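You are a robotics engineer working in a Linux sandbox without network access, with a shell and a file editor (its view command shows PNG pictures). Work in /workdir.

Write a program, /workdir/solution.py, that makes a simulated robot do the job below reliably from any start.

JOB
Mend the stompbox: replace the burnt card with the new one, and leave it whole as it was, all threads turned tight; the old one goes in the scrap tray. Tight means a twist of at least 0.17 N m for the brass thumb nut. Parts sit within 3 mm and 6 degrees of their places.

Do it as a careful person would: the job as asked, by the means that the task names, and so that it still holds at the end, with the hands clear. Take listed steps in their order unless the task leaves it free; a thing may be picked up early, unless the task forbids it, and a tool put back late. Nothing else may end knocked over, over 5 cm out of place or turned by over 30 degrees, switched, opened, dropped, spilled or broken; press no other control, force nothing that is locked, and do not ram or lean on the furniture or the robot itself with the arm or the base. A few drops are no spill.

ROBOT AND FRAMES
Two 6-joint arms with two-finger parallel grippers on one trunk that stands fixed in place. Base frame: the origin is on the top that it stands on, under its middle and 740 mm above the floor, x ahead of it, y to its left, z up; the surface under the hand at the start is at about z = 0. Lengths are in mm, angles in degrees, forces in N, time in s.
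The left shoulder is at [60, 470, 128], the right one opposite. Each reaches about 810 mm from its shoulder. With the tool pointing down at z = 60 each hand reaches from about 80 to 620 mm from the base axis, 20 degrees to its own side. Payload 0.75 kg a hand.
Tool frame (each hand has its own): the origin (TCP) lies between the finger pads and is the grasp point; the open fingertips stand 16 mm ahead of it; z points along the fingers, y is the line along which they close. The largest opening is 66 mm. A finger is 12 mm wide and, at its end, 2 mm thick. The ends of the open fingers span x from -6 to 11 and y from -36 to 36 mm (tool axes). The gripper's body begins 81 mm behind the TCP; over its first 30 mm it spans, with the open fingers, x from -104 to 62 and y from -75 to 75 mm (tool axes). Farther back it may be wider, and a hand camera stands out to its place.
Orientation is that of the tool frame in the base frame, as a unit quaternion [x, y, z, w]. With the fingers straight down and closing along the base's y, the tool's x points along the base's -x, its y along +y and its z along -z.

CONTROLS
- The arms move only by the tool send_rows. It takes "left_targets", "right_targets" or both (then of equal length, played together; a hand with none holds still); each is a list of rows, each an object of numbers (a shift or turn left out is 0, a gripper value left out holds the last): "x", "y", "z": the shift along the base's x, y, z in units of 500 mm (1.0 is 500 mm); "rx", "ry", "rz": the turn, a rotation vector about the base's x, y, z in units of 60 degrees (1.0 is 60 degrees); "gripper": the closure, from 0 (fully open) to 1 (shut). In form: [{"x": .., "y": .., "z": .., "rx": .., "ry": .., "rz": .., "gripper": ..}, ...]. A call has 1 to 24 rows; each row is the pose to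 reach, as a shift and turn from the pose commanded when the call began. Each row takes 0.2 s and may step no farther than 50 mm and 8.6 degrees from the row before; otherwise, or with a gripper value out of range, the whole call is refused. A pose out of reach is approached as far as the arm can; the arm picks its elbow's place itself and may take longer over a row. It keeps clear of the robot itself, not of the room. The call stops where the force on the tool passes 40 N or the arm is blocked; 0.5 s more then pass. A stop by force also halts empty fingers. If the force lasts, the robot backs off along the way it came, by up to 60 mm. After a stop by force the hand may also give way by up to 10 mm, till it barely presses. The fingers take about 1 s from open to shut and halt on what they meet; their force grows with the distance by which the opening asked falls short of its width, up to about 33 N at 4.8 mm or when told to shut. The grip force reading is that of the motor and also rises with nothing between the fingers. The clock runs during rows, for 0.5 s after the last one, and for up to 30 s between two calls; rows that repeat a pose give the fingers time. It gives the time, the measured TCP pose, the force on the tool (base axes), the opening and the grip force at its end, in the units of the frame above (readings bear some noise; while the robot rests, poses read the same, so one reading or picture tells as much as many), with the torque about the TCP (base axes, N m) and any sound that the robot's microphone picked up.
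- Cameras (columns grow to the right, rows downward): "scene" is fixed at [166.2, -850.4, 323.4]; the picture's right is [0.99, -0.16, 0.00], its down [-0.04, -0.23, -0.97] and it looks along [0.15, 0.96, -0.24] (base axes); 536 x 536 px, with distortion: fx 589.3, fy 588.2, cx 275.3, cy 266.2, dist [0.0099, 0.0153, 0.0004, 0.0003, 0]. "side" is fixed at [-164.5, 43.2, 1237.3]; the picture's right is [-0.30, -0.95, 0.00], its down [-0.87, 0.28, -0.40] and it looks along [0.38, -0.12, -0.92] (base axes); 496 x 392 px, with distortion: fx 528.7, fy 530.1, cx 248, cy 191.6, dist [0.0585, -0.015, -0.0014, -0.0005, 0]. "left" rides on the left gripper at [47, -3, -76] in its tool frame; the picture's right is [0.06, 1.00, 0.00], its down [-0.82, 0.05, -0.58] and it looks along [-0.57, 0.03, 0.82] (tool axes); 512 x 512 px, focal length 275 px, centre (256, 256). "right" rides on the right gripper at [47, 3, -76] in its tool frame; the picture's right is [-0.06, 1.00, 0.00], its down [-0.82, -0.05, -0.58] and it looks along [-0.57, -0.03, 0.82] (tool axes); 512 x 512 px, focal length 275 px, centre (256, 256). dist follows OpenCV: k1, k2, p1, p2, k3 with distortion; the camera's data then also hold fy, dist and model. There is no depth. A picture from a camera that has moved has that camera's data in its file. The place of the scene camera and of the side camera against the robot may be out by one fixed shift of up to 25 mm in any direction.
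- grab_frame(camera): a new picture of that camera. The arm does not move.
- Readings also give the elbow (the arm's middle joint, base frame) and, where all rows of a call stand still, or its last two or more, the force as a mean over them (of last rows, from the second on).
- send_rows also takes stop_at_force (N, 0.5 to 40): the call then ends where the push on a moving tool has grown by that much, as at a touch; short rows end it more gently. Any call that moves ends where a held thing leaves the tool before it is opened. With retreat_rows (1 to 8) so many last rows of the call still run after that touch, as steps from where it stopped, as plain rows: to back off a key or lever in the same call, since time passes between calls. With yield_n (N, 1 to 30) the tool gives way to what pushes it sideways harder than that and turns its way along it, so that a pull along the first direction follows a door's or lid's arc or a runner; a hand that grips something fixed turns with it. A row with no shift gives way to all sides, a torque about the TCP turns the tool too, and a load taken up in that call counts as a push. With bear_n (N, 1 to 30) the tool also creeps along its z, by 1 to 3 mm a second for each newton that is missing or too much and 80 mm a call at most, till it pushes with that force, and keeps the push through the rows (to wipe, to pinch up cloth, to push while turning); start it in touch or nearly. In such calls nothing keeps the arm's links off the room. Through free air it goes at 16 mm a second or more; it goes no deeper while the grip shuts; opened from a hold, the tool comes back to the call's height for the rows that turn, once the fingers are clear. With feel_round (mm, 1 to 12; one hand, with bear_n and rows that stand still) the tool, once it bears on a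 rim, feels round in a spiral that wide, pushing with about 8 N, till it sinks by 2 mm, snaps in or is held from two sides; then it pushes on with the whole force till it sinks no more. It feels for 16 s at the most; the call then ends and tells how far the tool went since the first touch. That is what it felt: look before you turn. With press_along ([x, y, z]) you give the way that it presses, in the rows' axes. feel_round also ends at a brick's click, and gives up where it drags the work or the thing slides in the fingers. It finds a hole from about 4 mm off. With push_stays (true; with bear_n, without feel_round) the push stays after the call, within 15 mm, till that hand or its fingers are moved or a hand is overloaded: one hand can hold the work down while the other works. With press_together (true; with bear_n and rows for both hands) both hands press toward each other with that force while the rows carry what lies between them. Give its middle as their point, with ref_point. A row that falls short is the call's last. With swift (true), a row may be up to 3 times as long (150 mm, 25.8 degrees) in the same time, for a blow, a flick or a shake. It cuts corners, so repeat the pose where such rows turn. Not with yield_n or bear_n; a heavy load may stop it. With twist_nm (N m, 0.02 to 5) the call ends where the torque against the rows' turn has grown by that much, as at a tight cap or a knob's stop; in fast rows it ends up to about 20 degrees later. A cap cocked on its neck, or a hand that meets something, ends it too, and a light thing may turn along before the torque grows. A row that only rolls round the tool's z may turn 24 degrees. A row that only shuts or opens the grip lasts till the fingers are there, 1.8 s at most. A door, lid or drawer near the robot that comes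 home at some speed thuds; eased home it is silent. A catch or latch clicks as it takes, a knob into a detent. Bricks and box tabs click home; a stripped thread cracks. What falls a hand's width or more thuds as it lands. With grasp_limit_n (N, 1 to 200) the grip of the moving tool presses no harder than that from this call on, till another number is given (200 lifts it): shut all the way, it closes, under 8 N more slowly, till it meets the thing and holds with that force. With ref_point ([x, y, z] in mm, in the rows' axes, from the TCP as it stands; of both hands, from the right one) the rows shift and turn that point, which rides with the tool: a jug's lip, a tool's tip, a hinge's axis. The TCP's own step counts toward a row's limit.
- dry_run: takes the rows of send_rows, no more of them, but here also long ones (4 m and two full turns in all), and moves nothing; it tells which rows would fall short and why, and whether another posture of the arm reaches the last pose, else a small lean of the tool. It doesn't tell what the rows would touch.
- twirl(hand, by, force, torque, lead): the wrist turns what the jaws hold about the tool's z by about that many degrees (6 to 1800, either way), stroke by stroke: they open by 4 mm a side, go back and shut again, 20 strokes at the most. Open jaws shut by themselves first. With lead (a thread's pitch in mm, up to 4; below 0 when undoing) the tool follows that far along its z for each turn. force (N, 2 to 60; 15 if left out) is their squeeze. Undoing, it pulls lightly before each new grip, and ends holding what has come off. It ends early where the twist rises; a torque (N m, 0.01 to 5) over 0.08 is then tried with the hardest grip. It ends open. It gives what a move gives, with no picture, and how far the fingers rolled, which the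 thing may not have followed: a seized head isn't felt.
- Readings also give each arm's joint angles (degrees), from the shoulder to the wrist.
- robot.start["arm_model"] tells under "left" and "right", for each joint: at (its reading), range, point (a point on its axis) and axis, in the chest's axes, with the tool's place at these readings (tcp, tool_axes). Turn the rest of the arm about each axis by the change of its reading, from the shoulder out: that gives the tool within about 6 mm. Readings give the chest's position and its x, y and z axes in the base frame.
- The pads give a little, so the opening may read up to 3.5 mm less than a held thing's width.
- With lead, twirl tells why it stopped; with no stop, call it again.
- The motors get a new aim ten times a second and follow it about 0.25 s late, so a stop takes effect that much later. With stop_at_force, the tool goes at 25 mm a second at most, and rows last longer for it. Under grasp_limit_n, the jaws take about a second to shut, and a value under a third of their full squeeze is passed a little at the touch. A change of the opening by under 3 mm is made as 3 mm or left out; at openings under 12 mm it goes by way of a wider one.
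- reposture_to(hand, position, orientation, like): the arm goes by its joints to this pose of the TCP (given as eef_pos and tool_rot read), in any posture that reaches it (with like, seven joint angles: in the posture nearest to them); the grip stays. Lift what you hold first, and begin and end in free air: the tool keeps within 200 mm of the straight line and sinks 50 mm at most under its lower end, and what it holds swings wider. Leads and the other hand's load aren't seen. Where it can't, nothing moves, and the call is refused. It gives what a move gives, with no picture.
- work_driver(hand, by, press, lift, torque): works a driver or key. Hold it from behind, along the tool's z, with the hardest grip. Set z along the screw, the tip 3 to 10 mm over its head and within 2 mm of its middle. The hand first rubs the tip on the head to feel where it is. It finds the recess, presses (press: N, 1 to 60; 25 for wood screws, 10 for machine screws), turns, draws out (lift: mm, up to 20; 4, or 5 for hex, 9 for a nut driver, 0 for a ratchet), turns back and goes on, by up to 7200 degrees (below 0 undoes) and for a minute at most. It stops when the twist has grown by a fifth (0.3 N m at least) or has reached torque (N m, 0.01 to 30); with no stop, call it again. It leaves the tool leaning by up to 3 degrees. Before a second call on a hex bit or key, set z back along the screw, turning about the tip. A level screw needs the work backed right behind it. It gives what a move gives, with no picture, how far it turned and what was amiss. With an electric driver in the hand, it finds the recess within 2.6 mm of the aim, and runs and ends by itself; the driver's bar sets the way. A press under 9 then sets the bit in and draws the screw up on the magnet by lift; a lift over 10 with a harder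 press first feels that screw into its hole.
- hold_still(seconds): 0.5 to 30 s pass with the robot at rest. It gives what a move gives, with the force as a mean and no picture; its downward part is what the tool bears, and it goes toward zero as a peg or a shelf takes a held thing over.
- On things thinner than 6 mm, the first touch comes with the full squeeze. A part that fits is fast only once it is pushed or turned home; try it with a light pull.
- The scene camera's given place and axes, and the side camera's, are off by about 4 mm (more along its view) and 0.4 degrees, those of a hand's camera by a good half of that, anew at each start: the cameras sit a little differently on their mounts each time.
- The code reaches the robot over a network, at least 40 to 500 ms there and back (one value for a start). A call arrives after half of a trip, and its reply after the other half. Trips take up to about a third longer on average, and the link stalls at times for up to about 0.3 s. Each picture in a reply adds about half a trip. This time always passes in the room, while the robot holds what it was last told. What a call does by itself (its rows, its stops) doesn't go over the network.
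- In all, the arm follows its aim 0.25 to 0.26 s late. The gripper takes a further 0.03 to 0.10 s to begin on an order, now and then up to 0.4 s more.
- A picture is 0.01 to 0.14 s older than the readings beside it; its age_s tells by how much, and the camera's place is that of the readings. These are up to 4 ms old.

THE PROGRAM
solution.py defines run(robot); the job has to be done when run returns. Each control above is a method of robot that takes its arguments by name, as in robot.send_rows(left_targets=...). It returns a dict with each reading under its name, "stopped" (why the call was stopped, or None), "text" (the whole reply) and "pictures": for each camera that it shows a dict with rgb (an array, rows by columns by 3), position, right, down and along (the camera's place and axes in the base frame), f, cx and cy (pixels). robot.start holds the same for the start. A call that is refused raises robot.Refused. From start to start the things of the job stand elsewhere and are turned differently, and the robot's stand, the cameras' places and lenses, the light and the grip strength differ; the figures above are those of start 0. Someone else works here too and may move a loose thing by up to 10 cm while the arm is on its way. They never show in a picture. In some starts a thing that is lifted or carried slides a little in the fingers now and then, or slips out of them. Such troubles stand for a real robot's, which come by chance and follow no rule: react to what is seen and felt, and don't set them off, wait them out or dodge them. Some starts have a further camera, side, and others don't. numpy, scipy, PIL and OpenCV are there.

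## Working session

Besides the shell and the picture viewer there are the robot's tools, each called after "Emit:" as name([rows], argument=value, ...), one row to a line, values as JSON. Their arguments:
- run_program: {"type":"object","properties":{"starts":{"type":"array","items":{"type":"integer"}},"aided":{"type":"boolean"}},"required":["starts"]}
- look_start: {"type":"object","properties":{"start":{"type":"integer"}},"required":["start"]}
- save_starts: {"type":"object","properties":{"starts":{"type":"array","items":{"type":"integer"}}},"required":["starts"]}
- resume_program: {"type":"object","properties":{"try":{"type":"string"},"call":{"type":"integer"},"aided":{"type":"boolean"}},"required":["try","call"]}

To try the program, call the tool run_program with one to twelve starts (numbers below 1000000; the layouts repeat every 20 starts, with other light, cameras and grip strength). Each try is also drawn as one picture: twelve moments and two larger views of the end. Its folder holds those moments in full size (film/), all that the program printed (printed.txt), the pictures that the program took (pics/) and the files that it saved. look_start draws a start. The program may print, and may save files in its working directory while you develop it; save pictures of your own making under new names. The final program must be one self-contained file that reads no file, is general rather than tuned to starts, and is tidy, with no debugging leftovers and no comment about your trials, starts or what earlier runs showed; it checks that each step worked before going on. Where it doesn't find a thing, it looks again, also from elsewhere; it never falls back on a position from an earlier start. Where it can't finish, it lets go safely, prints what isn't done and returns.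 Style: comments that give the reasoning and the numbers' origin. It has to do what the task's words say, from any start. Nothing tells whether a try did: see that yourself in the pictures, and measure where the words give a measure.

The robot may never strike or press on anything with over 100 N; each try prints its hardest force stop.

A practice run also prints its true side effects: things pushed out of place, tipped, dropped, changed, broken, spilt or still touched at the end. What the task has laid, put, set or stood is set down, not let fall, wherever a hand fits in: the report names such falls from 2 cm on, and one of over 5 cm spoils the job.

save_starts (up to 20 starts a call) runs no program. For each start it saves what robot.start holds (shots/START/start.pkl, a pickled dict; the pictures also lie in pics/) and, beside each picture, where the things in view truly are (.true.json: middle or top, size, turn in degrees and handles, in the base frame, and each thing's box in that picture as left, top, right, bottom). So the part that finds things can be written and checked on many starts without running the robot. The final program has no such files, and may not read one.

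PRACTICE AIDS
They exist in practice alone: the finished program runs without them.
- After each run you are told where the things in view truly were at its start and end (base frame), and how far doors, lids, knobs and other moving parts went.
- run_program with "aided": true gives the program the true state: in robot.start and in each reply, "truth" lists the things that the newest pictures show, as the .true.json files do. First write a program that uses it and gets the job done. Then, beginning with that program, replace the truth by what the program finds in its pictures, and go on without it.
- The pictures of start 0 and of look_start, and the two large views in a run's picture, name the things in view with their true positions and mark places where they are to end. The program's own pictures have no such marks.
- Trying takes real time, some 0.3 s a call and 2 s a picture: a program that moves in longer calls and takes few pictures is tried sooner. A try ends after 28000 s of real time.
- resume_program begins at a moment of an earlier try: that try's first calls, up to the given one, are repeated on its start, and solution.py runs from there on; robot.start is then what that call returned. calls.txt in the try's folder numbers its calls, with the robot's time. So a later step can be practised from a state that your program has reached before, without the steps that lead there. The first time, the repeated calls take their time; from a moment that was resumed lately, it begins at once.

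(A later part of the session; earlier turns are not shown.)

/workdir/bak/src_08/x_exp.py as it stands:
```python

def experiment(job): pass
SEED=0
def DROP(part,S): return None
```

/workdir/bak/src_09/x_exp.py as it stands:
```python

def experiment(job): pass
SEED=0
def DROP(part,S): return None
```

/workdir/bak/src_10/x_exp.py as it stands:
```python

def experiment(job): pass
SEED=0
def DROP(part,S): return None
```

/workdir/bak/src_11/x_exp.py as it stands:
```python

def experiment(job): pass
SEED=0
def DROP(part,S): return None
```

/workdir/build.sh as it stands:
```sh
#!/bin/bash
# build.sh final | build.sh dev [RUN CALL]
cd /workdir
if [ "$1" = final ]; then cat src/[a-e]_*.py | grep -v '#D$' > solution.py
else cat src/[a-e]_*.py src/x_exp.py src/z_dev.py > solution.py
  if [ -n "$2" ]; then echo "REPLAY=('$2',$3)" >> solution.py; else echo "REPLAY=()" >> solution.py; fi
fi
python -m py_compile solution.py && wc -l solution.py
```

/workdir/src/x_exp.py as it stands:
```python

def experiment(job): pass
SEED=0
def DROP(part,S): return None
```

Emit:
run_program(starts=[140,141,142,143,144,145,146,147,148,149,152,153], aided=false)

```text
start 140: the program ran to its end; ended at 1031 s after 583 calls; force stops 0; side effects: none; picture: runs/050_start140/film.png
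truly, at the start (base frame, mm): stompbox middle [238.0, -70.0, 29.0], turned -42.0 degrees; stompbox cover middle [260.0, -45.0, 28.0], turned -42.0 degrees; new card middle [344.0, 157.0, 22.0], turned -94.0 degrees; brass thumb nut middle [219.0, -8.0, 55.0], turned -42.0 degrees; brass thumb nut middle [302.0, -83.0, 55.0], turned -42.0 degrees; scrap tray top [361.0, -273.0, 4.0], turned -73.0 degrees; spares board middle [332.0, 158.0, 8.0], turned -94.0 degrees; scrap tray middle [361.0, -273.0, 13.0], turned -73.0 degrees; stompbox leaflet middle [633.0, -27.0, 133.0], turned -85.0 degrees; blue synth plug middle [320.0, -506.0, 7.0], turned -90.0 degrees; blue synth plug middle [320.0, -531.0, 7.0], turned -90.0 degrees; blue synth lead middle [436.0, -518.0, 2.0]; green synth plug middle [320.0, -552.0, 7.0], turned -90.0 degrees; red synth plug middle [320.0, 405.0, 7.0], turned -90.0 degrees; green synth plug middle [320.0, -577.0, 7.0], turned -90.0 degrees; green synth lead middle [436.0, -564.0, 2.0]
truly, at the end (base frame, mm): stompbox middle [239.0, -69.0, 29.0], turned -41.0 degrees; stompbox cover middle [261.0, -43.0, 28.0], turned -41.0 degrees; new card middle [260.0, -44.0, 22.0], turned -41.0 degrees; brass thumb nut middle [218.0, -7.0, 55.0], turned 165.0 degrees; brass thumb nut middle [303.0, -80.0, 55.0], turned 155.0 degrees; burnt card middle [365.0, -275.0, 17.0], turned -73.0 degrees; scrap tray top [361.0, -273.0, 4.0], turned -73.0 degrees; red synth plug middle [320.0, 405.0, 7.0], turned -90.0 degrees; red synth plug middle [320.0, 430.0, 7.0], turned -90.0 degrees; scrap tray middle [361.0, -273.0, 13.0], turned -73.0 degrees; yellow synth plug middle [320.0, 452.0, 7.0], turned -90.0 degrees; yellow synth plug middle [320.0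, 476.0, 7.0], turned -90.0 degrees; purple synth plug middle [320.0, 498.0, 7.0], turned -90.0 degrees; spares board middle [332.0, 158.0, 8.0], turned -94.0 degrees; blue synth plug middle [320.0, -506.0, 7.0], turned -90.0 degrees; purple synth plug middle [320.0, 522.0, 7.0], turned -90.0 degrees
The stompbox is mended.

start 141: the program ran to its end; ended at 1174 s after 642 calls; force stops 0; side effects: none; picture: runs/050_start141/film.png
truly, at the start (base frame, mm): stompbox middle [396.0, 21.0, 29.0], turned -98.0 degrees; stompbox cover middle [428.0, 16.0, 28.0], turned -98.0 degrees; new card middle [353.0, 229.0, 22.0], turned -91.0 degrees; brass thumb nut middle [436.0, 72.0, 55.0], turned -98.0 degrees; brass thumb nut middle [421.0, -39.0, 55.0], turned -98.0 degrees; scrap tray top [348.0, -203.0, 4.0], turned -80.0 degrees; scrap tray middle [348.0, -203.0, 13.0], turned -80.0 degrees; spares board middle [341.0, 229.0, 8.0], turned -91.0 degrees; stompbox leaflet middle [616.0, 0.0, 133.0], turned -80.0 degrees; blue synth plug middle [320.0, -456.0, 7.0], turned -90.0 degrees; blue synth plug middle [320.0, -481.0, 7.0], turned -90.0 degrees; red synth plug middle [320.0, 455.0, 7.0], turned -90.0 degrees; blue synth lead middle [436.0, -468.0, 2.0]; green synth plug middle [320.0, -502.0, 7.0], turned -90.0 degrees; red synth plug middle [320.0, 480.0, 7.0], turned -90.0 degrees; red synth lead middle [436.0, 468.0, 2.0]
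truly, at the end (base frame, mm): stompbox middle [400.0, 24.0, 29.0], turned -96.0 degrees; stompbox cover middle [433.0, 19.0, 28.0], turned -97.0 degrees; new card middle [432.0, 20.0, 22.0], turned -97.0 degrees; brass thumb nut middle [439.0, 76.0, 55.0], turned 102.0 degrees; brass thumb nut middle [426.0, -35.0, 55.0], turned 91.0 degrees; burnt card middle [357.0, -202.0, 17.0], turned -79.0 degrees; scrap tray top [348.0, -203.0, 4.0], turned -80.0 degrees; spares board middle [341.0, 229.0, 8.0], turned -91.0 degrees; blue synth plug middle [320.0, -456.0, 7.0], turned -90.0 degrees; blue synth plug middle [320.0, -481.0, 7.0], turned -90.0 degrees; scrap tray middle [348.0, -203.0, 13.0], turned -80.0 degrees; green synth plug middle [320.0, -502.0, 7.0], turned -90.0 degrees; green synth plug middle [320.0, -527.0, 7.0], turned -90.0 degrees; white synth plug middle [320.0, -548.0, 7.0], turned -90.0 degrees; white synth plug middle [320.0, -573.0, 7.0], turned -90.0 degrees; blue synth lead middle [436.0, -468.0, 2.0]
Setback: the cover was lost from sight.
The stompbox is mended.

start 142: the program ran to its end; ended at 1156 s after 556 calls; force stops 0; side effects: none; picture: runs/050_start142/film.png
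truly, at the start (base frame, mm): stompbox middle [190.0, -7.0, 29.0], turned -94.0 degrees; stompbox cover middle [223.0, -9.0, 28.0], turned -94.0 degrees; new card middle [308.0, 237.0, 22.0], turned -54.0 degrees; brass thumb nut middle [227.0, 47.0, 55.0], turned -94.0 degrees; brass thumb nut middle [219.0, -65.0, 55.0], turned -94.0 degrees; scrap tray top [313.0, -199.0, 4.0], turned -74.0 degrees; scrap tray middle [313.0, -199.0, 13.0], turned -74.0 degrees; spares board middle [298.0, 230.0, 8.0], turned -54.0 degrees; stompbox leaflet middle [591.0, -22.0, 133.0], turned -87.0 degrees; blue synth plug middle [270.0, -456.0, 7.0], turned -90.0 degrees; blue synth lead middle [386.0, -468.0, 2.0]; blue synth plug middle [270.0, -481.0, 7.0], turned -90.0 degrees; red synth plug middle [270.0, 455.0, 7.0], turned -90.0 degrees; green synth plug middle [270.0, -502.0, 7.0], turned -90.0 degrees; red synth lead middle [386.0, 468.0, 2.0]; green synth lead middle [386.0, -514.0, 2.0]
truly, at the end (base frame, mm): stompbox middle [190.0, -5.0, 29.0], turned -95.0 degrees; stompbox cover middle [223.0, -10.0, 28.0], turned -96.0 degrees; new card middle [222.0, -8.0, 22.0], turned -95.0 degrees; brass thumb nut middle [227.0, 47.0, 55.0], turned 103.0 degrees; brass thumb nut middle [217.0, -64.0, 55.0], turned 100.0 degrees; burnt card middle [315.0, -200.0, 17.0], turned -72.0 degrees; scrap tray top [313.0, -198.0, 4.0], turned -74.0 degrees; spares board middle [298.0, 230.0, 8.0], turned -54.0 degrees; blue synth plug middle [270.0, -456.0, 7.0], turned -90.0 degrees; blue synth plug middle [270.0, -481.0, 7.0], turned -90.0 degrees; scrap tray middle [313.0, -198.0, 13.0], turned -74.0 degrees; green synth plug middle [270.0, -502.0, 7.0], turned -90.0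 degrees; green synth plug middle [270.0, -527.0, 7.0], turned -90.0 degrees; white synth plug middle [270.0, -548.0, 7.0], turned -90.0 degrees; blue synth lead middle [386.0, -468.0, 2.0]; red synth lead middle [386.0, 468.0, 2.0]
The stompbox is mended.

start 143: the program ran to its end; ended at 955 s after 584 calls; force stops 0; side effects: none; picture: runs/050_start143/film.png
truly, at the start (base frame, mm): stompbox middle [282.0, 59.0, 29.0], turned -70.0 degrees; stompbox cover middle [313.0, 71.0, 28.0], turned -70.0 degrees; new card middle [246.0, 276.0, 22.0], turned -76.0 degrees; brass thumb nut middle [294.0, 123.0, 55.0], turned -70.0 degrees; brass thumb nut middle [332.0, 18.0, 55.0], turned -70.0 degrees; scrap tray top [261.0, -188.0, 4.0], turned -68.0 degrees; scrap tray middle [261.0, -188.0, 13.0], turned -68.0 degrees; stompbox leaflet middle [533.0, 42.0, 133.0], turned -93.0 degrees; spares board middle [235.0, 273.0, 8.0], turned -76.0 degrees; red synth lead middle [336.0, 518.0, 2.0]; red synth plug middle [220.0, 506.0, 7.0], turned -90.0 degrees; red synth plug middle [220.0, 530.0, 7.0], turned -90.0 degrees; yellow synth lead middle [336.0, 564.0, 2.0]; yellow synth plug middle [220.0, 552.0, 7.0], turned -90.0 degrees; yellow synth plug middle [220.0, 577.0, 7.0], turned -90.0 degrees; purple synth lead middle [336.0, 610.0, 2.0]
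truly, at the end (base frame, mm): stompbox middle [280.0, 54.0, 29.0], turned -74.0 degrees; stompbox cover middle [311.0, 63.0, 28.0], turned -73.0 degrees; new card middle [311.0, 64.0, 22.0], turned -74.0 degrees; brass thumb nut middle [295.0, 117.0, 55.0], turned 177.0 degrees; brass thumb nut middle [327.0, 10.0, 55.0], turned 128.0 degrees; burnt card middle [248.0, -191.0, 17.0], turned -66.0 degrees; scrap tray top [261.0, -188.0, 4.0], turned -68.0 degrees; spares board middle [235.0, 274.0, 8.0], turned -76.0 degrees; blue synth plug middle [220.0, -406.0, 7.0], turned -90.0 degrees; blue synth plug middle [220.0, -431.0, 7.0], turned -90.0 degrees; green synth plug middle [220.0, -452.0, 7.0], turned -90.0 degrees; scrap tray middle [261.0, -188.0, 13.0], turned -68.0 degrees; green synth plug middle [220.0, -477.0, 7.0], turned -90.0 degrees; blue synth lead middle [336.0, -418.0, 2.0]; white synth plug middle [220.0, -498.0, 7.0], turned -90.0 degrees; green synth lead middle [336.0, -464.0, 2.0]
The stompbox is mended.

start 144: the program ran to its end; ended at 1057 s after 560 calls; force stops 0; side effects: none; picture: runs/050_start144/film.png
truly, at the start (base frame, mm): stompbox middle [163.0, 19.0, 29.0], turned -55.0 degrees; stompbox cover middle [190.0, 37.0, 28.0], turned -55.0 degrees; new card middle [300.0, 208.0, 22.0], turned -97.0 degrees; brass thumb nut middle [158.0, 83.0, 55.0], turned -55.0 degrees; brass thumb nut middle [222.0, -9.0, 55.0], turned -55.0 degrees; scrap tray top [313.0, -190.0, 4.0], turned -86.0 degrees; spares board middle [288.0, 209.0, 8.0], turned -97.0 degrees; scrap tray middle [313.0, -190.0, 13.0], turned -86.0 degrees; stompbox leaflet middle [562.0, -13.0, 133.0], turned -78.0 degrees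; red synth plug middle [270.0, 455.0, 7.0], turned -90.0 degrees; red synth lead middle [386.0, 468.0, 2.0]; red synth plug middle [270.0, 480.0, 7.0], turned -90.0 degrees; yellow synth plug middle [270.0, 502.0, 7.0], turned -90.0 degrees; blue synth plug middle [270.0, -456.0, 7.0], turned -90.0 degrees; blue synth lead middle [386.0, -468.0, 2.0]; yellow synth lead middle [386.0, 514.0, 2.0]
truly, at the end (base frame, mm): stompbox middle [164.0, 17.0, 29.0], turned -56.0 degrees; stompbox cover middle [192.0, 35.0, 28.0], turned -56.0 degrees; new card middle [191.0, 36.0, 22.0], turned -56.0 degrees; brass thumb nut middle [160.0, 82.0, 55.0], turned 137.0 degrees; brass thumb nut middle [223.0, -11.0, 55.0], turned 138.0 degrees; burnt card middle [313.0, -187.0, 17.0], turned -84.0 degrees; scrap tray top [313.0, -190.0, 4.0], turned -86.0 degrees; red synth plug middle [270.0, 455.0, 7.0], turned -90.0 degrees; blue synth plug middle [270.0, -456.0, 7.0], turned -90.0 degrees; spares board middle [288.0, 209.0, 8.0], turned -97.0 degrees; red synth plug middle [270.0, 480.0, 7.0], turned -90.0 degrees; blue synth plug middle [270.0, -481.0, 7.0], turned -90.0 degrees; scrap tray middle [313.0, -190.0, 13.0], turned -86.0 degrees; yellow synth plug middle [270.0, 502.0, 7.0], turned -90.0 degrees; green synth plug middle [270.0, -502.0, 7.0], turned -90.0 degrees; yellow synth plug middle [270.0, 526.0, 7.0], turned -90.0 degrees
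The stompbox is mended.

start 145: the program ran to its end; ended at 1000 s after 565 calls; force stops 0; side effects: none; picture: runs/050_start145/film.png
truly, at the start (base frame, mm): stompbox middle [205.0, 20.0, 29.0], turned -148.0 degrees; stompbox cover middle [223.0, -8.0, 28.0], turned -148.0 degrees; new card middle [355.0, 235.0, 22.0], turned -96.0 degrees; brass thumb nut middle [270.0, 22.0, 55.0], turned -148.0 degrees; brass thumb nut middle [176.0, -38.0, 55.0], turned -148.0 degrees; scrap tray top [345.0, -234.0, 4.0], turned -94.0 degrees; spares board middle [343.0, 236.0, 8.0], turned -96.0 degrees; scrap tray middle [345.0, -234.0, 13.0], turned -94.0 degrees; stompbox leaflet middle [618.0, 18.0, 133.0], turned -79.0 degrees; blue synth plug middle [320.0, -456.0, 7.0], turned -90.0 degrees; red synth plug middle [320.0, 455.0, 7.0], turned -90.0 degrees; blue synth plug middle [320.0, -481.0, 7.0], turned -90.0 degrees; red synth plug middle [320.0, 480.0, 7.0], turned -90.0 degrees; red synth lead middle [436.0, 468.0, 2.0]; blue synth lead middle [436.0, -468.0, 2.0]; green synth plug middle [320.0, -502.0, 7.0], turned -90.0 degrees
truly, at the end (base frame, mm): stompbox middle [203.0, 33.0, 29.0], turned -148.0 degrees; stompbox cover middle [220.0, 6.0, 28.0], turned -148.0 degrees; new card middle [220.0, 5.0, 22.0], turned -148.0 degrees; brass thumb nut middle [268.0, 34.0, 55.0], turned 53.0 degrees; brass thumb nut middle [173.0, -25.0, 55.0], turned 123.0 degrees; burnt card middle [347.0, -235.0, 17.0], turned -95.0 degrees; scrap tray top [345.0, -234.0, 4.0], turned -94.0 degrees; spares board middle [343.0, 236.0, 8.0], turned -96.0 degrees; red synth plug middle [320.0, 455.0, 7.0], turned -90.0 degrees;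 blue synth plug middle [320.0, -456.0, 7.0], turned -90.0 degrees; scrap tray middle [345.0, -234.0, 13.0], turned -94.0 degrees; red synth plug middle [320.0, 480.0, 7.0], turned -90.0 degrees; blue synth plug middle [320.0, -481.0, 7.0], turned -90.0 degrees; yellow synth plug middle [320.0, 502.0, 7.0], turned -90.0 degrees; green synth plug middle [320.0, -502.0, 7.0], turned -90.0 degrees; yellow synth plug middle [320.0, 526.0, 7.0], turned -90.0 degrees
The stompbox is mended.

start 146: the program ran to its end; ended at 1006 s after 581 calls; force stops 0; side effects: none; picture: runs/050_start146/film.png
truly, at the start (base frame, mm): stompbox middle [356.0, -21.0, 29.0], turned -66.0 degrees; stompbox cover middle [386.0, -8.0, 28.0], turned -66.0 degrees; new card middle [309.0, 230.0, 22.0], turned -79.0 degrees; brass thumb nut middle [363.0, 43.0, 55.0], turned -66.0 degrees; brass thumb nut middle [409.0, -59.0, 55.0], turned -66.0 degrees; scrap tray top [290.0, -231.0, 4.0], turned -121.0 degrees; scrap tray middle [290.0, -231.0, 13.0], turned -121.0 degrees; spares board middle [297.0, 228.0, 8.0], turned -79.0 degrees; stompbox leaflet middle [575.0, 3.0, 133.0], turned -92.0 degrees; blue synth plug middle [270.0, -456.0, 7.0], turned -90.0 degrees; blue synth lead middle [386.0, -468.0, 2.0]; red synth plug middle [270.0, 455.0, 7.0], turned -90.0 degrees; blue synth plug middle [270.0, -481.0, 7.0], turned -90.0 degrees; red synth lead middle [386.0, 468.0, 2.0]; red synth plug middle [270.0, 480.0, 7.0], turned -90.0 degrees; green synth plug middle [270.0, -502.0, 7.0], turned -90.0 degrees
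truly, at the end (base frame, mm): stompbox middle [349.0, -31.0, 29.0], turned -66.0 degrees; stompbox cover middle [379.0, -17.0, 28.0], turned -67.0 degrees; new card middle [379.0, -18.0, 22.0], turned -66.0 degrees; brass thumb nut middle [357.0, 34.0, 55.0], turned 147.0 degrees; brass thumb nut middle [402.0, -69.0, 55.0], turned 155.0 degrees; burnt card middle [294.0, -232.0, 17.0], turned 55.0 degrees; scrap tray top [290.0, -231.0, 4.0], turned -121.0 degrees; scrap tray middle [290.0, -231.0, 13.0], turned -121.0 degrees; blue synth plug middle [270.0, -456.0, 7.0], turned -90.0 degrees; red synth plug middle [270.0, 455.0, 7.0], turned -90.0 degrees; spares board middle [297.0, 228.0, 8.0], turned -79.0 degrees; red synth plug middle [270.0, 480.0, 7.0], turned -90.0 degrees; blue synth plug middle [270.0, -481.0, 7.0], turned -90.0 degrees; green synth plug middle [270.0, -502.0, 7.0], turned -90.0 degrees; yellow synth plug middle [270.0, 502.0, 7.0], turned -90.0 degrees; yellow synth plug middle [270.0, 526.0, 7.0], turned -90.0 degrees
The stompbox is mended.

start 147: the program ran to its end; ended at 921 s after 556 calls; force stops 0; side effects: none; picture: runs/050_start147/film.png
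truly, at the start (base frame, mm): stompbox middle [179.0, 66.0, 29.0], turned -59.0 degrees; stompbox cover middle [207.0, 83.0, 28.0], turned -59.0 degrees; new card middle [263.0, 258.0, 22.0], turned -85.0 degrees; brass thumb nut middle [178.0, 131.0, 55.0], turned -59.0 degrees; brass thumb nut middle [236.0, 35.0, 55.0], turned -59.0 degrees; scrap tray top [242.0, -181.0, 4.0], turned -57.0 degrees; scrap tray middle [242.0, -181.0, 13.0], turned -57.0 degrees; stompbox leaflet middle [521.0, 31.0, 133.0], turned -94.0 degrees; spares board middle [251.0, 257.0, 8.0], turned -85.0 degrees; red synth plug middle [220.0, 506.0, 7.0], turned -90.0 degrees; red synth lead middle [336.0, 518.0, 2.0]; red synth plug middle [220.0, 530.0, 7.0], turned -90.0 degrees; yellow synth plug middle [220.0, 552.0, 7.0], turned -90.0 degrees; yellow synth lead middle [336.0, 564.0, 2.0]; yellow synth plug middle [220.0, 577.0, 7.0], turned -90.0 degrees; purple synth plug middle [220.0, 598.0, 7.0], turned -90.0 degrees
truly, at the end (base frame, mm): stompbox middle [180.0, 68.0, 29.0], turned -59.0 degrees; stompbox cover middle [209.0, 85.0, 28.0], turned -59.0 degrees; new card middle [208.0, 85.0, 22.0], turned -59.0 degrees; brass thumb nut middle [179.0, 133.0, 55.0], turned 146.0 degrees; brass thumb nut middle [237.0, 37.0, 55.0], turned 137.0 degrees; burnt card middle [248.0, -181.0, 17.0], turned -58.0 degrees; scrap tray top [242.0, -181.0, 4.0], turned -57.0 degrees; blue synth plug middle [220.0, -406.0, 7.0], turned -90.0 degrees; spares board middle [251.0, 257.0, 8.0], turned -85.0 degrees; blue synth plug middle [220.0, -431.0, 7.0], turned -90.0 degrees; green synth plug middle [220.0, -452.0, 7.0], turned -90.0 degrees; scrap tray middle [242.0, -181.0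, 13.0], turned -57.0 degrees; green synth plug middle [220.0, -477.0, 7.0], turned -90.0 degrees; red synth plug middle [220.0, 506.0, 7.0], turned -90.0 degrees; white synth plug middle [220.0, -498.0, 7.0], turned -90.0 degrees; blue synth lead middle [336.0, -418.0, 2.0]
The stompbox is mended.

start 148: the program ran to its end; ended at 1214 s after 584 calls; force stops 0; side effects: none; picture: runs/050_start148/film.png
truly, at the start (base frame, mm): stompbox middle [344.0, 72.0, 29.0], turned -139.0 degrees; stompbox cover middle [366.0, 47.0, 28.0], turned -139.0 degrees; new card middle [303.0, 274.0, 22.0], turned -109.0 degrees; brass thumb nut middle [408.0, 84.0, 55.0], turned -139.0 degrees; brass thumb nut middle [323.0, 10.0, 55.0], turned -139.0 degrees; scrap tray top [292.0, -156.0, 4.0], turned -80.0 degrees; scrap tray middle [292.0, -156.0, 13.0], turned -80.0 degrees; spares board middle [292.0, 278.0, 8.0], turned -109.0 degrees; stompbox leaflet middle [573.0, 29.0, 133.0], turned -91.0 degrees; blue synth plug middle [270.0, -406.0, 7.0], turned -90.0 degrees; red synth plug middle [270.0, 505.0, 7.0], turned -90.0 degrees; blue synth plug middle [270.0, -431.0, 7.0], turned -90.0 degrees; red synth plug middle [270.0, 530.0, 7.0], turned -90.0 degrees; blue synth lead middle [386.0, -418.0, 2.0]; red synth lead middle [386.0, 518.0, 2.0]
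truly, at the end (base frame, mm): stompbox middle [343.0, 78.0, 29.0], turned -140.0 degrees; stompbox cover middle [364.0, 51.0, 28.0], turned -140.0 degrees; new card middle [365.0, 52.0, 22.0], turned -140.0 degrees; brass thumb nut middle [407.0, 89.0, 55.0], turned 69.0 degrees; brass thumb nut middle [322.0, 16.0, 55.0], turned 68.0 degrees; burnt card middle [298.0, -158.0, 17.0], turned -79.0 degrees; scrap tray top [292.0, -156.0, 4.0], turned -80.0 degrees; spares board middle [292.0, 278.0, 8.0], turned -109.0 degrees; blue synth plug middle [270.0, -406.0, 7.0], turned -90.0 degrees; blue synth plug middle [270.0, -431.0, 7.0], turned -90.0 degrees; green synth plug middle [270.0, -452.0, 7.0], turned -90.0 degrees; green synth plug middle [270.0, -477.0, 7.0], turned -90.0 degrees; white synth plug middle [270.0, -498.0, 7.0], turned -90.0 degrees; red synth plug middle [270.0, 505.0, 7.0], turned -90.0 degrees; scrap tray middle [292.0, -156.0, 13.0], turned -80.0 degrees; white synth plug middle [270.0, -523.0, 7.0], turned -90.0 degrees
Setback: the thumb nut slipped out of the fingers.
The stompbox is mended.

start 149: the program ran to its end; ended at 1254 s after 668 calls; force stops 0; side effects: none; picture: runs/050_start149/film.png
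truly, at the start (base frame, mm): stompbox middle [239.0, 29.0, 29.0], turned -125.0 degrees; stompbox cover middle [266.0, 10.0, 28.0], turned -125.0 degrees; new card middle [360.0, 213.0, 22.0], turned -87.0 degrees; brass thumb nut middle [299.0, 55.0, 55.0], turned -125.0 degrees; brass thumb nut middle [234.0, -36.0, 55.0], turned -125.0 degrees; scrap tray top [360.0, -227.0, 4.0], turned -89.0 degrees; scrap tray middle [360.0, -227.0, 13.0], turned -89.0 degrees; spares board middle [348.0, 212.0, 8.0], turned -87.0 degrees; stompbox leaflet middle [649.0, -8.0, 133.0], turned -93.0 degrees; red synth plug middle [320.0, 456.0, 7.0], turned -90.0 degrees; red synth plug middle [320.0, 480.0, 7.0], turned -90.0 degrees; red synth lead middle [436.0, 468.0, 2.0]; yellow synth plug middle [320.0, 502.0, 7.0], turned -90.0 degrees; blue synth lead middle [436.0, -468.0, 2.0]; yellow synth plug middle [320.0, 527.0, 7.0], turned -90.0 degrees; green synth plug middle [320.0, -501.0, 7.0], turned -90.0 degrees
truly, at the end (base frame, mm): stompbox middle [238.0, 36.0, 29.0], turned -127.0 degrees; stompbox cover middle [265.0, 16.0, 28.0], turned -128.0 degrees; new card middle [265.0, 16.0, 22.0], turned -128.0 degrees; brass thumb nut middle [299.0, 61.0, 55.0], turned 70.0 degrees; brass thumb nut middle [231.0, -28.0, 55.0], turned -12.0 degrees; burnt card middle [355.0, -232.0, 17.0], turned -90.0 degrees; scrap tray top [360.0, -227.0, 4.0], turned -89.0 degrees; red synth plug middle [320.0, 456.0, 7.0], turned -90.0 degrees; blue synth plug middle [320.0, -455.0, 7.0], turned -90.0 degrees; red synth plug middle [320.0, 480.0, 7.0], turned -90.0 degrees; spares board middle [348.0, 212.0, 8.0], turned -87.0 degrees; scrap tray middle [360.0, -227.0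, 13.0], turned -89.0 degrees; yellow synth plug middle [320.0, 502.0, 7.0], turned -90.0 degrees; green synth plug middle [320.0, -501.0, 7.0], turned -90.0 degrees; yellow synth plug middle [320.0, 527.0, 7.0], turned -90.0 degrees; green synth plug middle [320.0, -527.0, 7.0], turned -90.0 degrees
Setback: the thumb nut slipped out of the fingers.
Setback: the thumb nut doesn't stand where it was set down.
Setback: the thumb nut isn't between the fingers.
The stompbox is mended.

start 152: the program ran to its end; ended at 973 s after 590 calls; force stops 0; side effects: none; picture: runs/050_start152/film.png
truly, at the start (base frame, mm): stompbox middle [391.0, -18.0, 29.0], turned -97.0 degrees; stompbox cover middle [423.0, -22.0, 28.0], turned -97.0 degrees; new card middle [362.0, 165.0, 22.0], turned -96.0 degrees; brass thumb nut middle [430.0, 34.0, 55.0], turned -97.0 degrees; brass thumb nut middle [417.0, -77.0, 55.0], turned -97.0 degrees; scrap tray top [361.0, -231.0, 4.0], turned -107.0 degrees; scrap tray middle [361.0, -231.0, 13.0], turned -107.0 degrees; spares board middle [350.0, 166.0, 8.0], turned -96.0 degrees; stompbox leaflet middle [614.0, -67.0, 133.0], turned -93.0 degrees; red synth plug middle [320.0, 405.0, 7.0], turned -90.0 degrees; red synth plug middle [320.0, 430.0, 7.0], turned -90.0 degrees; red synth lead middle [436.0, 418.0, 2.0]; blue synth plug middle [320.0, -506.0, 7.0], turned -90.0 degrees; yellow synth plug middle [320.0, 452.0, 7.0], turned -90.0 degrees; blue synth plug middle [320.0, -531.0, 7.0], turned -90.0 degrees; blue synth lead middle [436.0, -518.0, 2.0]
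truly, at the end (base frame, mm): stompbox middle [389.0, -18.0, 29.0], turned -99.0 degrees; stompbox cover middle [422.0, -23.0, 28.0], turned -99.0 degrees; new card middle [422.0, -24.0, 22.0], turned -99.0 degrees; brass thumb nut middle [430.0, 32.0, 55.0], turned 108.0 degrees; brass thumb nut middle [413.0, -79.0, 55.0], turned 114.0 degrees; burnt card middle [358.0, -227.0, 17.0], turned -105.0 degrees; scrap tray top [362.0, -231.0, 4.0], turned -107.0 degrees; red synth plug middle [320.0, 405.0, 7.0], turned -90.0 degrees; red synth plug middle [320.0, 430.0, 7.0], turned -90.0 degrees; yellow synth plug middle [320.0, 452.0, 7.0], turned -90.0 degrees; scrap tray middle [362.0, -231.0, 13.0], turned -107.0 degrees; blue synth plug middle [320.0, -506.0, 7.0], turned -90.0 degrees; spares board middle [350.0, 166.0, 8.0], turned -96.0 degrees; blue synth plug middle [320.0, -531.0, 7.0], turned -90.0 degrees; green synth plug middle [320.0, -552.0, 7.0], turned -90.0 degrees; red synth lead middle [436.0, 418.0, 2.0]
The stompbox is mended.

start 153: the program ran to its end; ended at 1061 s after 547 calls; force stops 0; side effects: none; picture: runs/050_start153/film.png
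truly, at the start (base frame, mm): stompbox middle [359.0, 25.0, 29.0], turned -61.0 degrees; stompbox cover middle [388.0, 41.0, 28.0], turned -61.0 degrees; new card middle [306.0, 229.0, 22.0], turned -81.0 degrees; brass thumb nut middle [361.0, 90.0, 55.0], turned -61.0 degrees; brass thumb nut middle [415.0, -9.0, 55.0], turned -61.0 degrees; scrap tray top [313.0, -226.0, 4.0], turned -81.0 degrees; spares board middle [294.0, 227.0, 8.0], turned -81.0 degrees; scrap tray middle [313.0, -226.0, 13.0], turned -81.0 degrees; stompbox leaflet middle [590.0, -29.0, 133.0], turned -96.0 degrees; red synth plug middle [270.0, 455.0, 7.0], turned -90.0 degrees; red synth lead middle [386.0, 468.0, 2.0]; red synth plug middle [270.0, 480.0, 7.0], turned -90.0 degrees; yellow synth plug middle [270.0, 502.0, 7.0], turned -90.0 degrees; yellow synth lead middle [386.0, 514.0, 2.0]; yellow synth plug middle [270.0, 526.0, 7.0], turned -90.0 degrees; purple synth plug middle [270.0, 548.0, 7.0], turned -90.0 degrees
truly, at the end (base frame, mm): stompbox middle [350.0, 19.0, 29.0], turned -65.0 degrees; stompbox cover middle [379.0, 32.0, 28.0], turned -65.0 degrees; new card middle [380.0, 33.0, 22.0], turned -65.0 degrees; brass thumb nut middle [356.0, 84.0, 55.0], turned 130.0 degrees; brass thumb nut middle [403.0, -18.0, 55.0], turned 166.0 degrees; burnt card middle [307.0, -232.0, 17.0], turned -82.0 degrees; scrap tray top [313.0, -226.0, 4.0], turned -81.0 degrees; red synth plug middle [270.0, 455.0, 7.0], turned -90.0 degrees; spares board middle [294.0, 227.0, 8.0], turned -81.0 degrees; blue synth plug middle [270.0, -456.0, 7.0], turned -90.0 degrees; scrap tray middle [313.0, -226.0, 13.0], turned -81.0 degrees; red synth plug middle [270.0, 480.0, 7.0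], turned -90.0 degrees; blue synth plug middle [270.0, -481.0, 7.0], turned -90.0 degrees; yellow synth plug middle [270.0, 502.0, 7.0], turned -90.0 degrees; green synth plug middle [270.0, -502.0, 7.0], turned -90.0 degrees; yellow synth plug middle [270.0, 526.0, 7.0], turned -90.0 degrees
The stompbox is mended.
```

View /workdir/runs/050_start149/film.png

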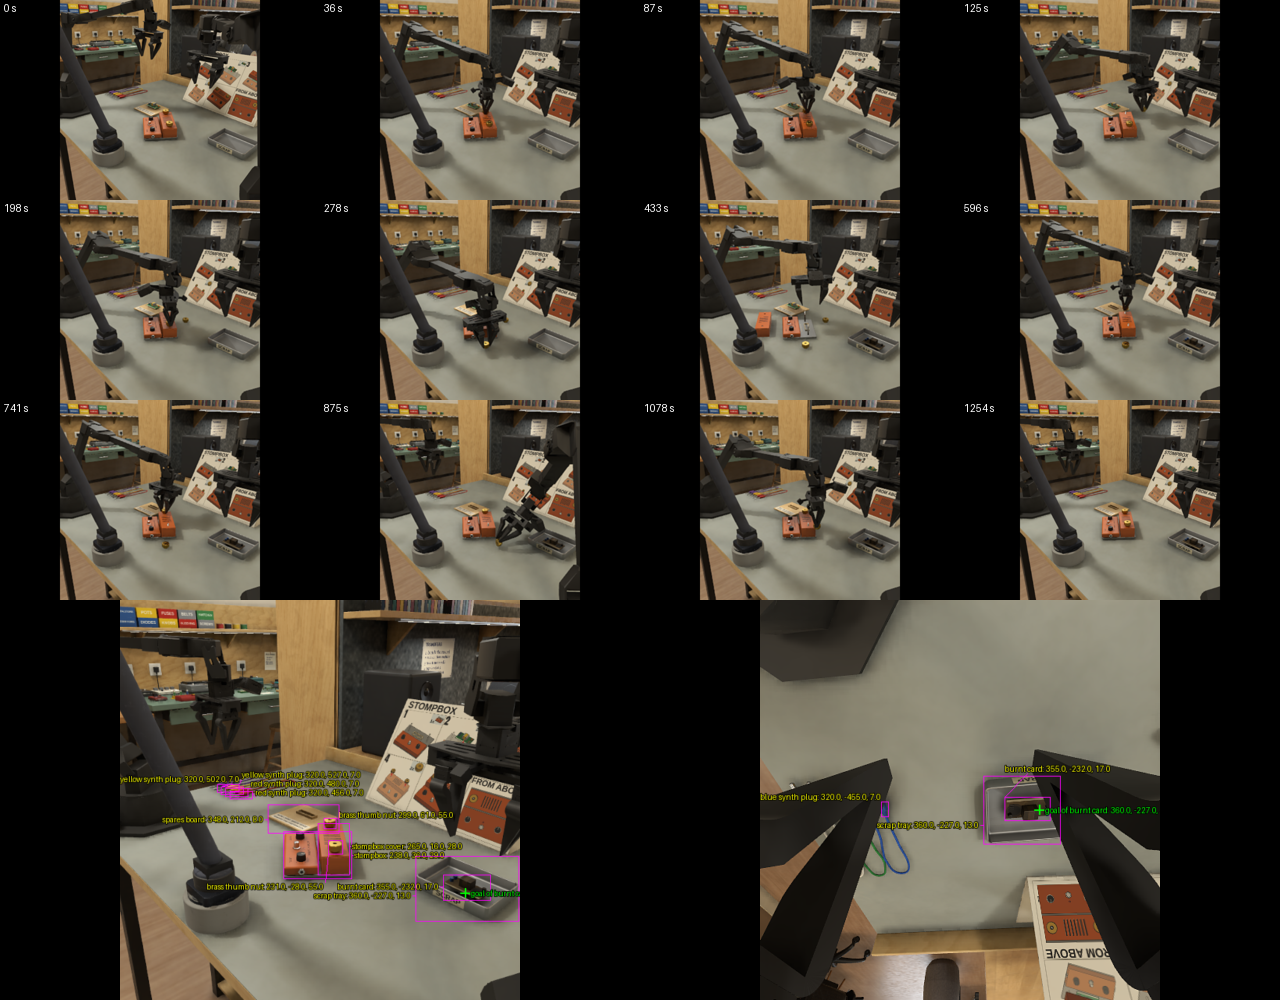

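View /workdir/runs/050_start141/film.png

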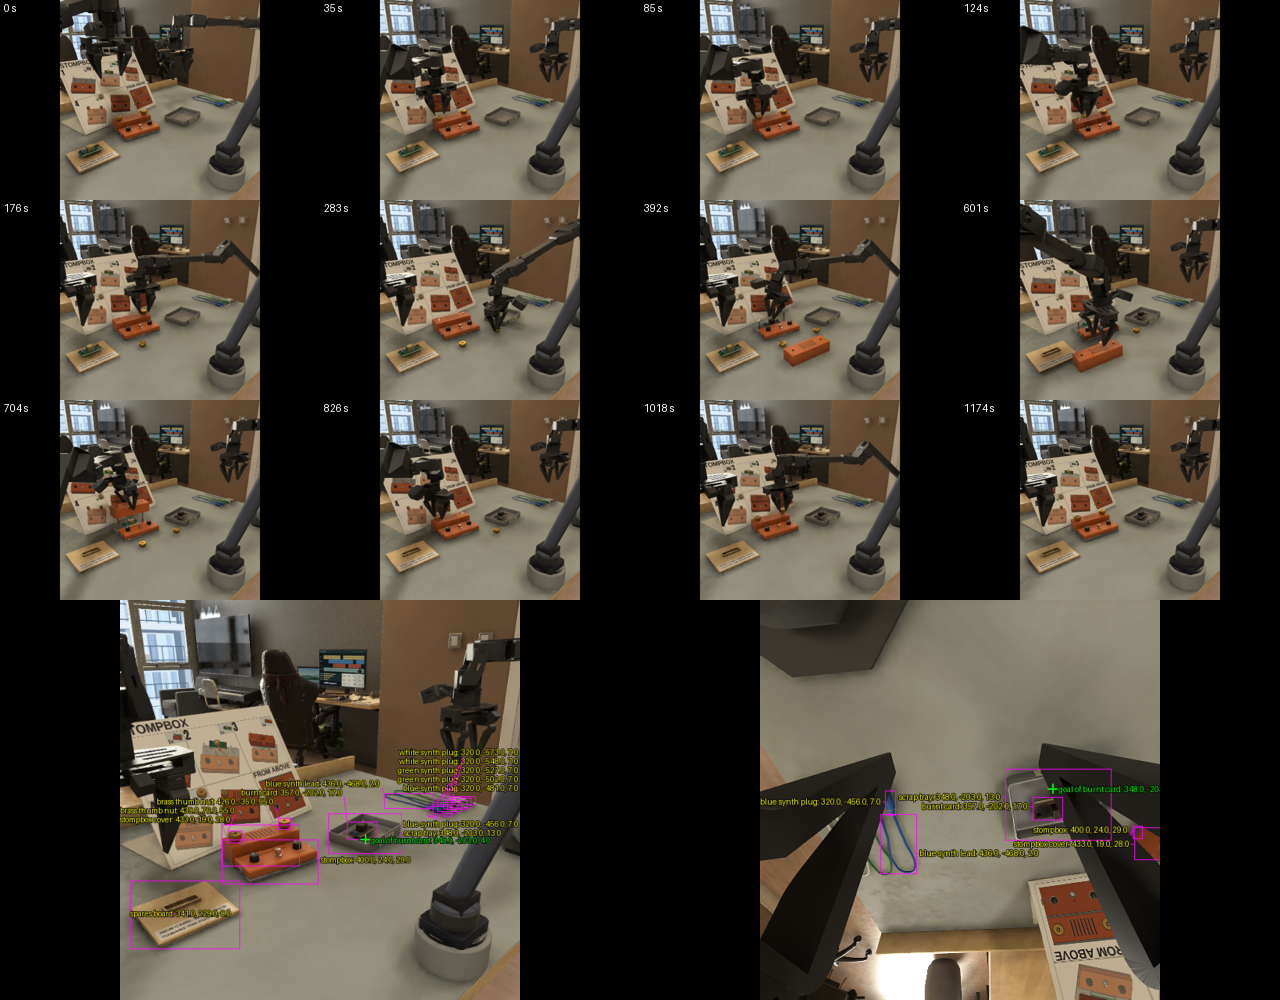

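```bash
cd /workdir; cp solution.py bak/solution_final_050.py; ls runs/050_start149 runs/050_start149/film; head -5 runs/050_start149/calls.txt; ls runs/050_start141/pics | grep png | tr '\n' ' '
```

```text
runs/050_start149:
calls.txt
film
film.png
pics
printed.txt
solution.py

runs/050_start149/film:
00_0s.png
01_36s.png
02_87s.png
03_125s.png
04_198s.png
05_278s.png
06_433s.png
07_596s.png
08_741s.png
09_875s.png
10_1078s.png
11_1254s.png
1 0.9 s reposture_to
2 2.2 s reposture_to
3 5.7 s send_rows
4 7.6 s send_rows
5 7.8 s grab_frame
000_left.png 000_right.png 000_scene.png 000_side.png 006_left.png 007_left.png 012_right.png 016_left.png 020_left.png 024_left.png 030_left.png 082_left.png 097_left.png 102_right.png 104_right.png 108_right.png 114_right.png 161_right.png 173_right.png 179_left.png 181_left.png 185_left.png 202_left.png 217_left.png 222_right.png 224_right.png 227_right.png 232_right.png 238_right.png 255_right.png 270_right.png 274_right.png 278_left.png 280_left.png 283_left.png 285_left.png 290_left.png 292_left.png 297_left.png 309_left.png 338_left.png 340_left.png 342_left.png 344_left.png 349_left.png 351_left.png 353_left.png 355_left.png 359_left.png 369_left.png 372_left.png 387_left.png 391_left.png 394_left.png 396_left.png 398_left.png 403_left.png 406_left.png 410_left.png 427_left.png 443_left.png 445_left.png 447_left.png 449_left.png 455_left.png 459_left.png 471_left.png 576_right.png 578_right.png 580_right.png 582_right.png 585_right.png 589_right.png 602_right.png 701_right.png 
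```

```bash
cd /workdir && cp -r src bak/src_12 && ./build.sh dev
```

```text
1924 solution.py
```

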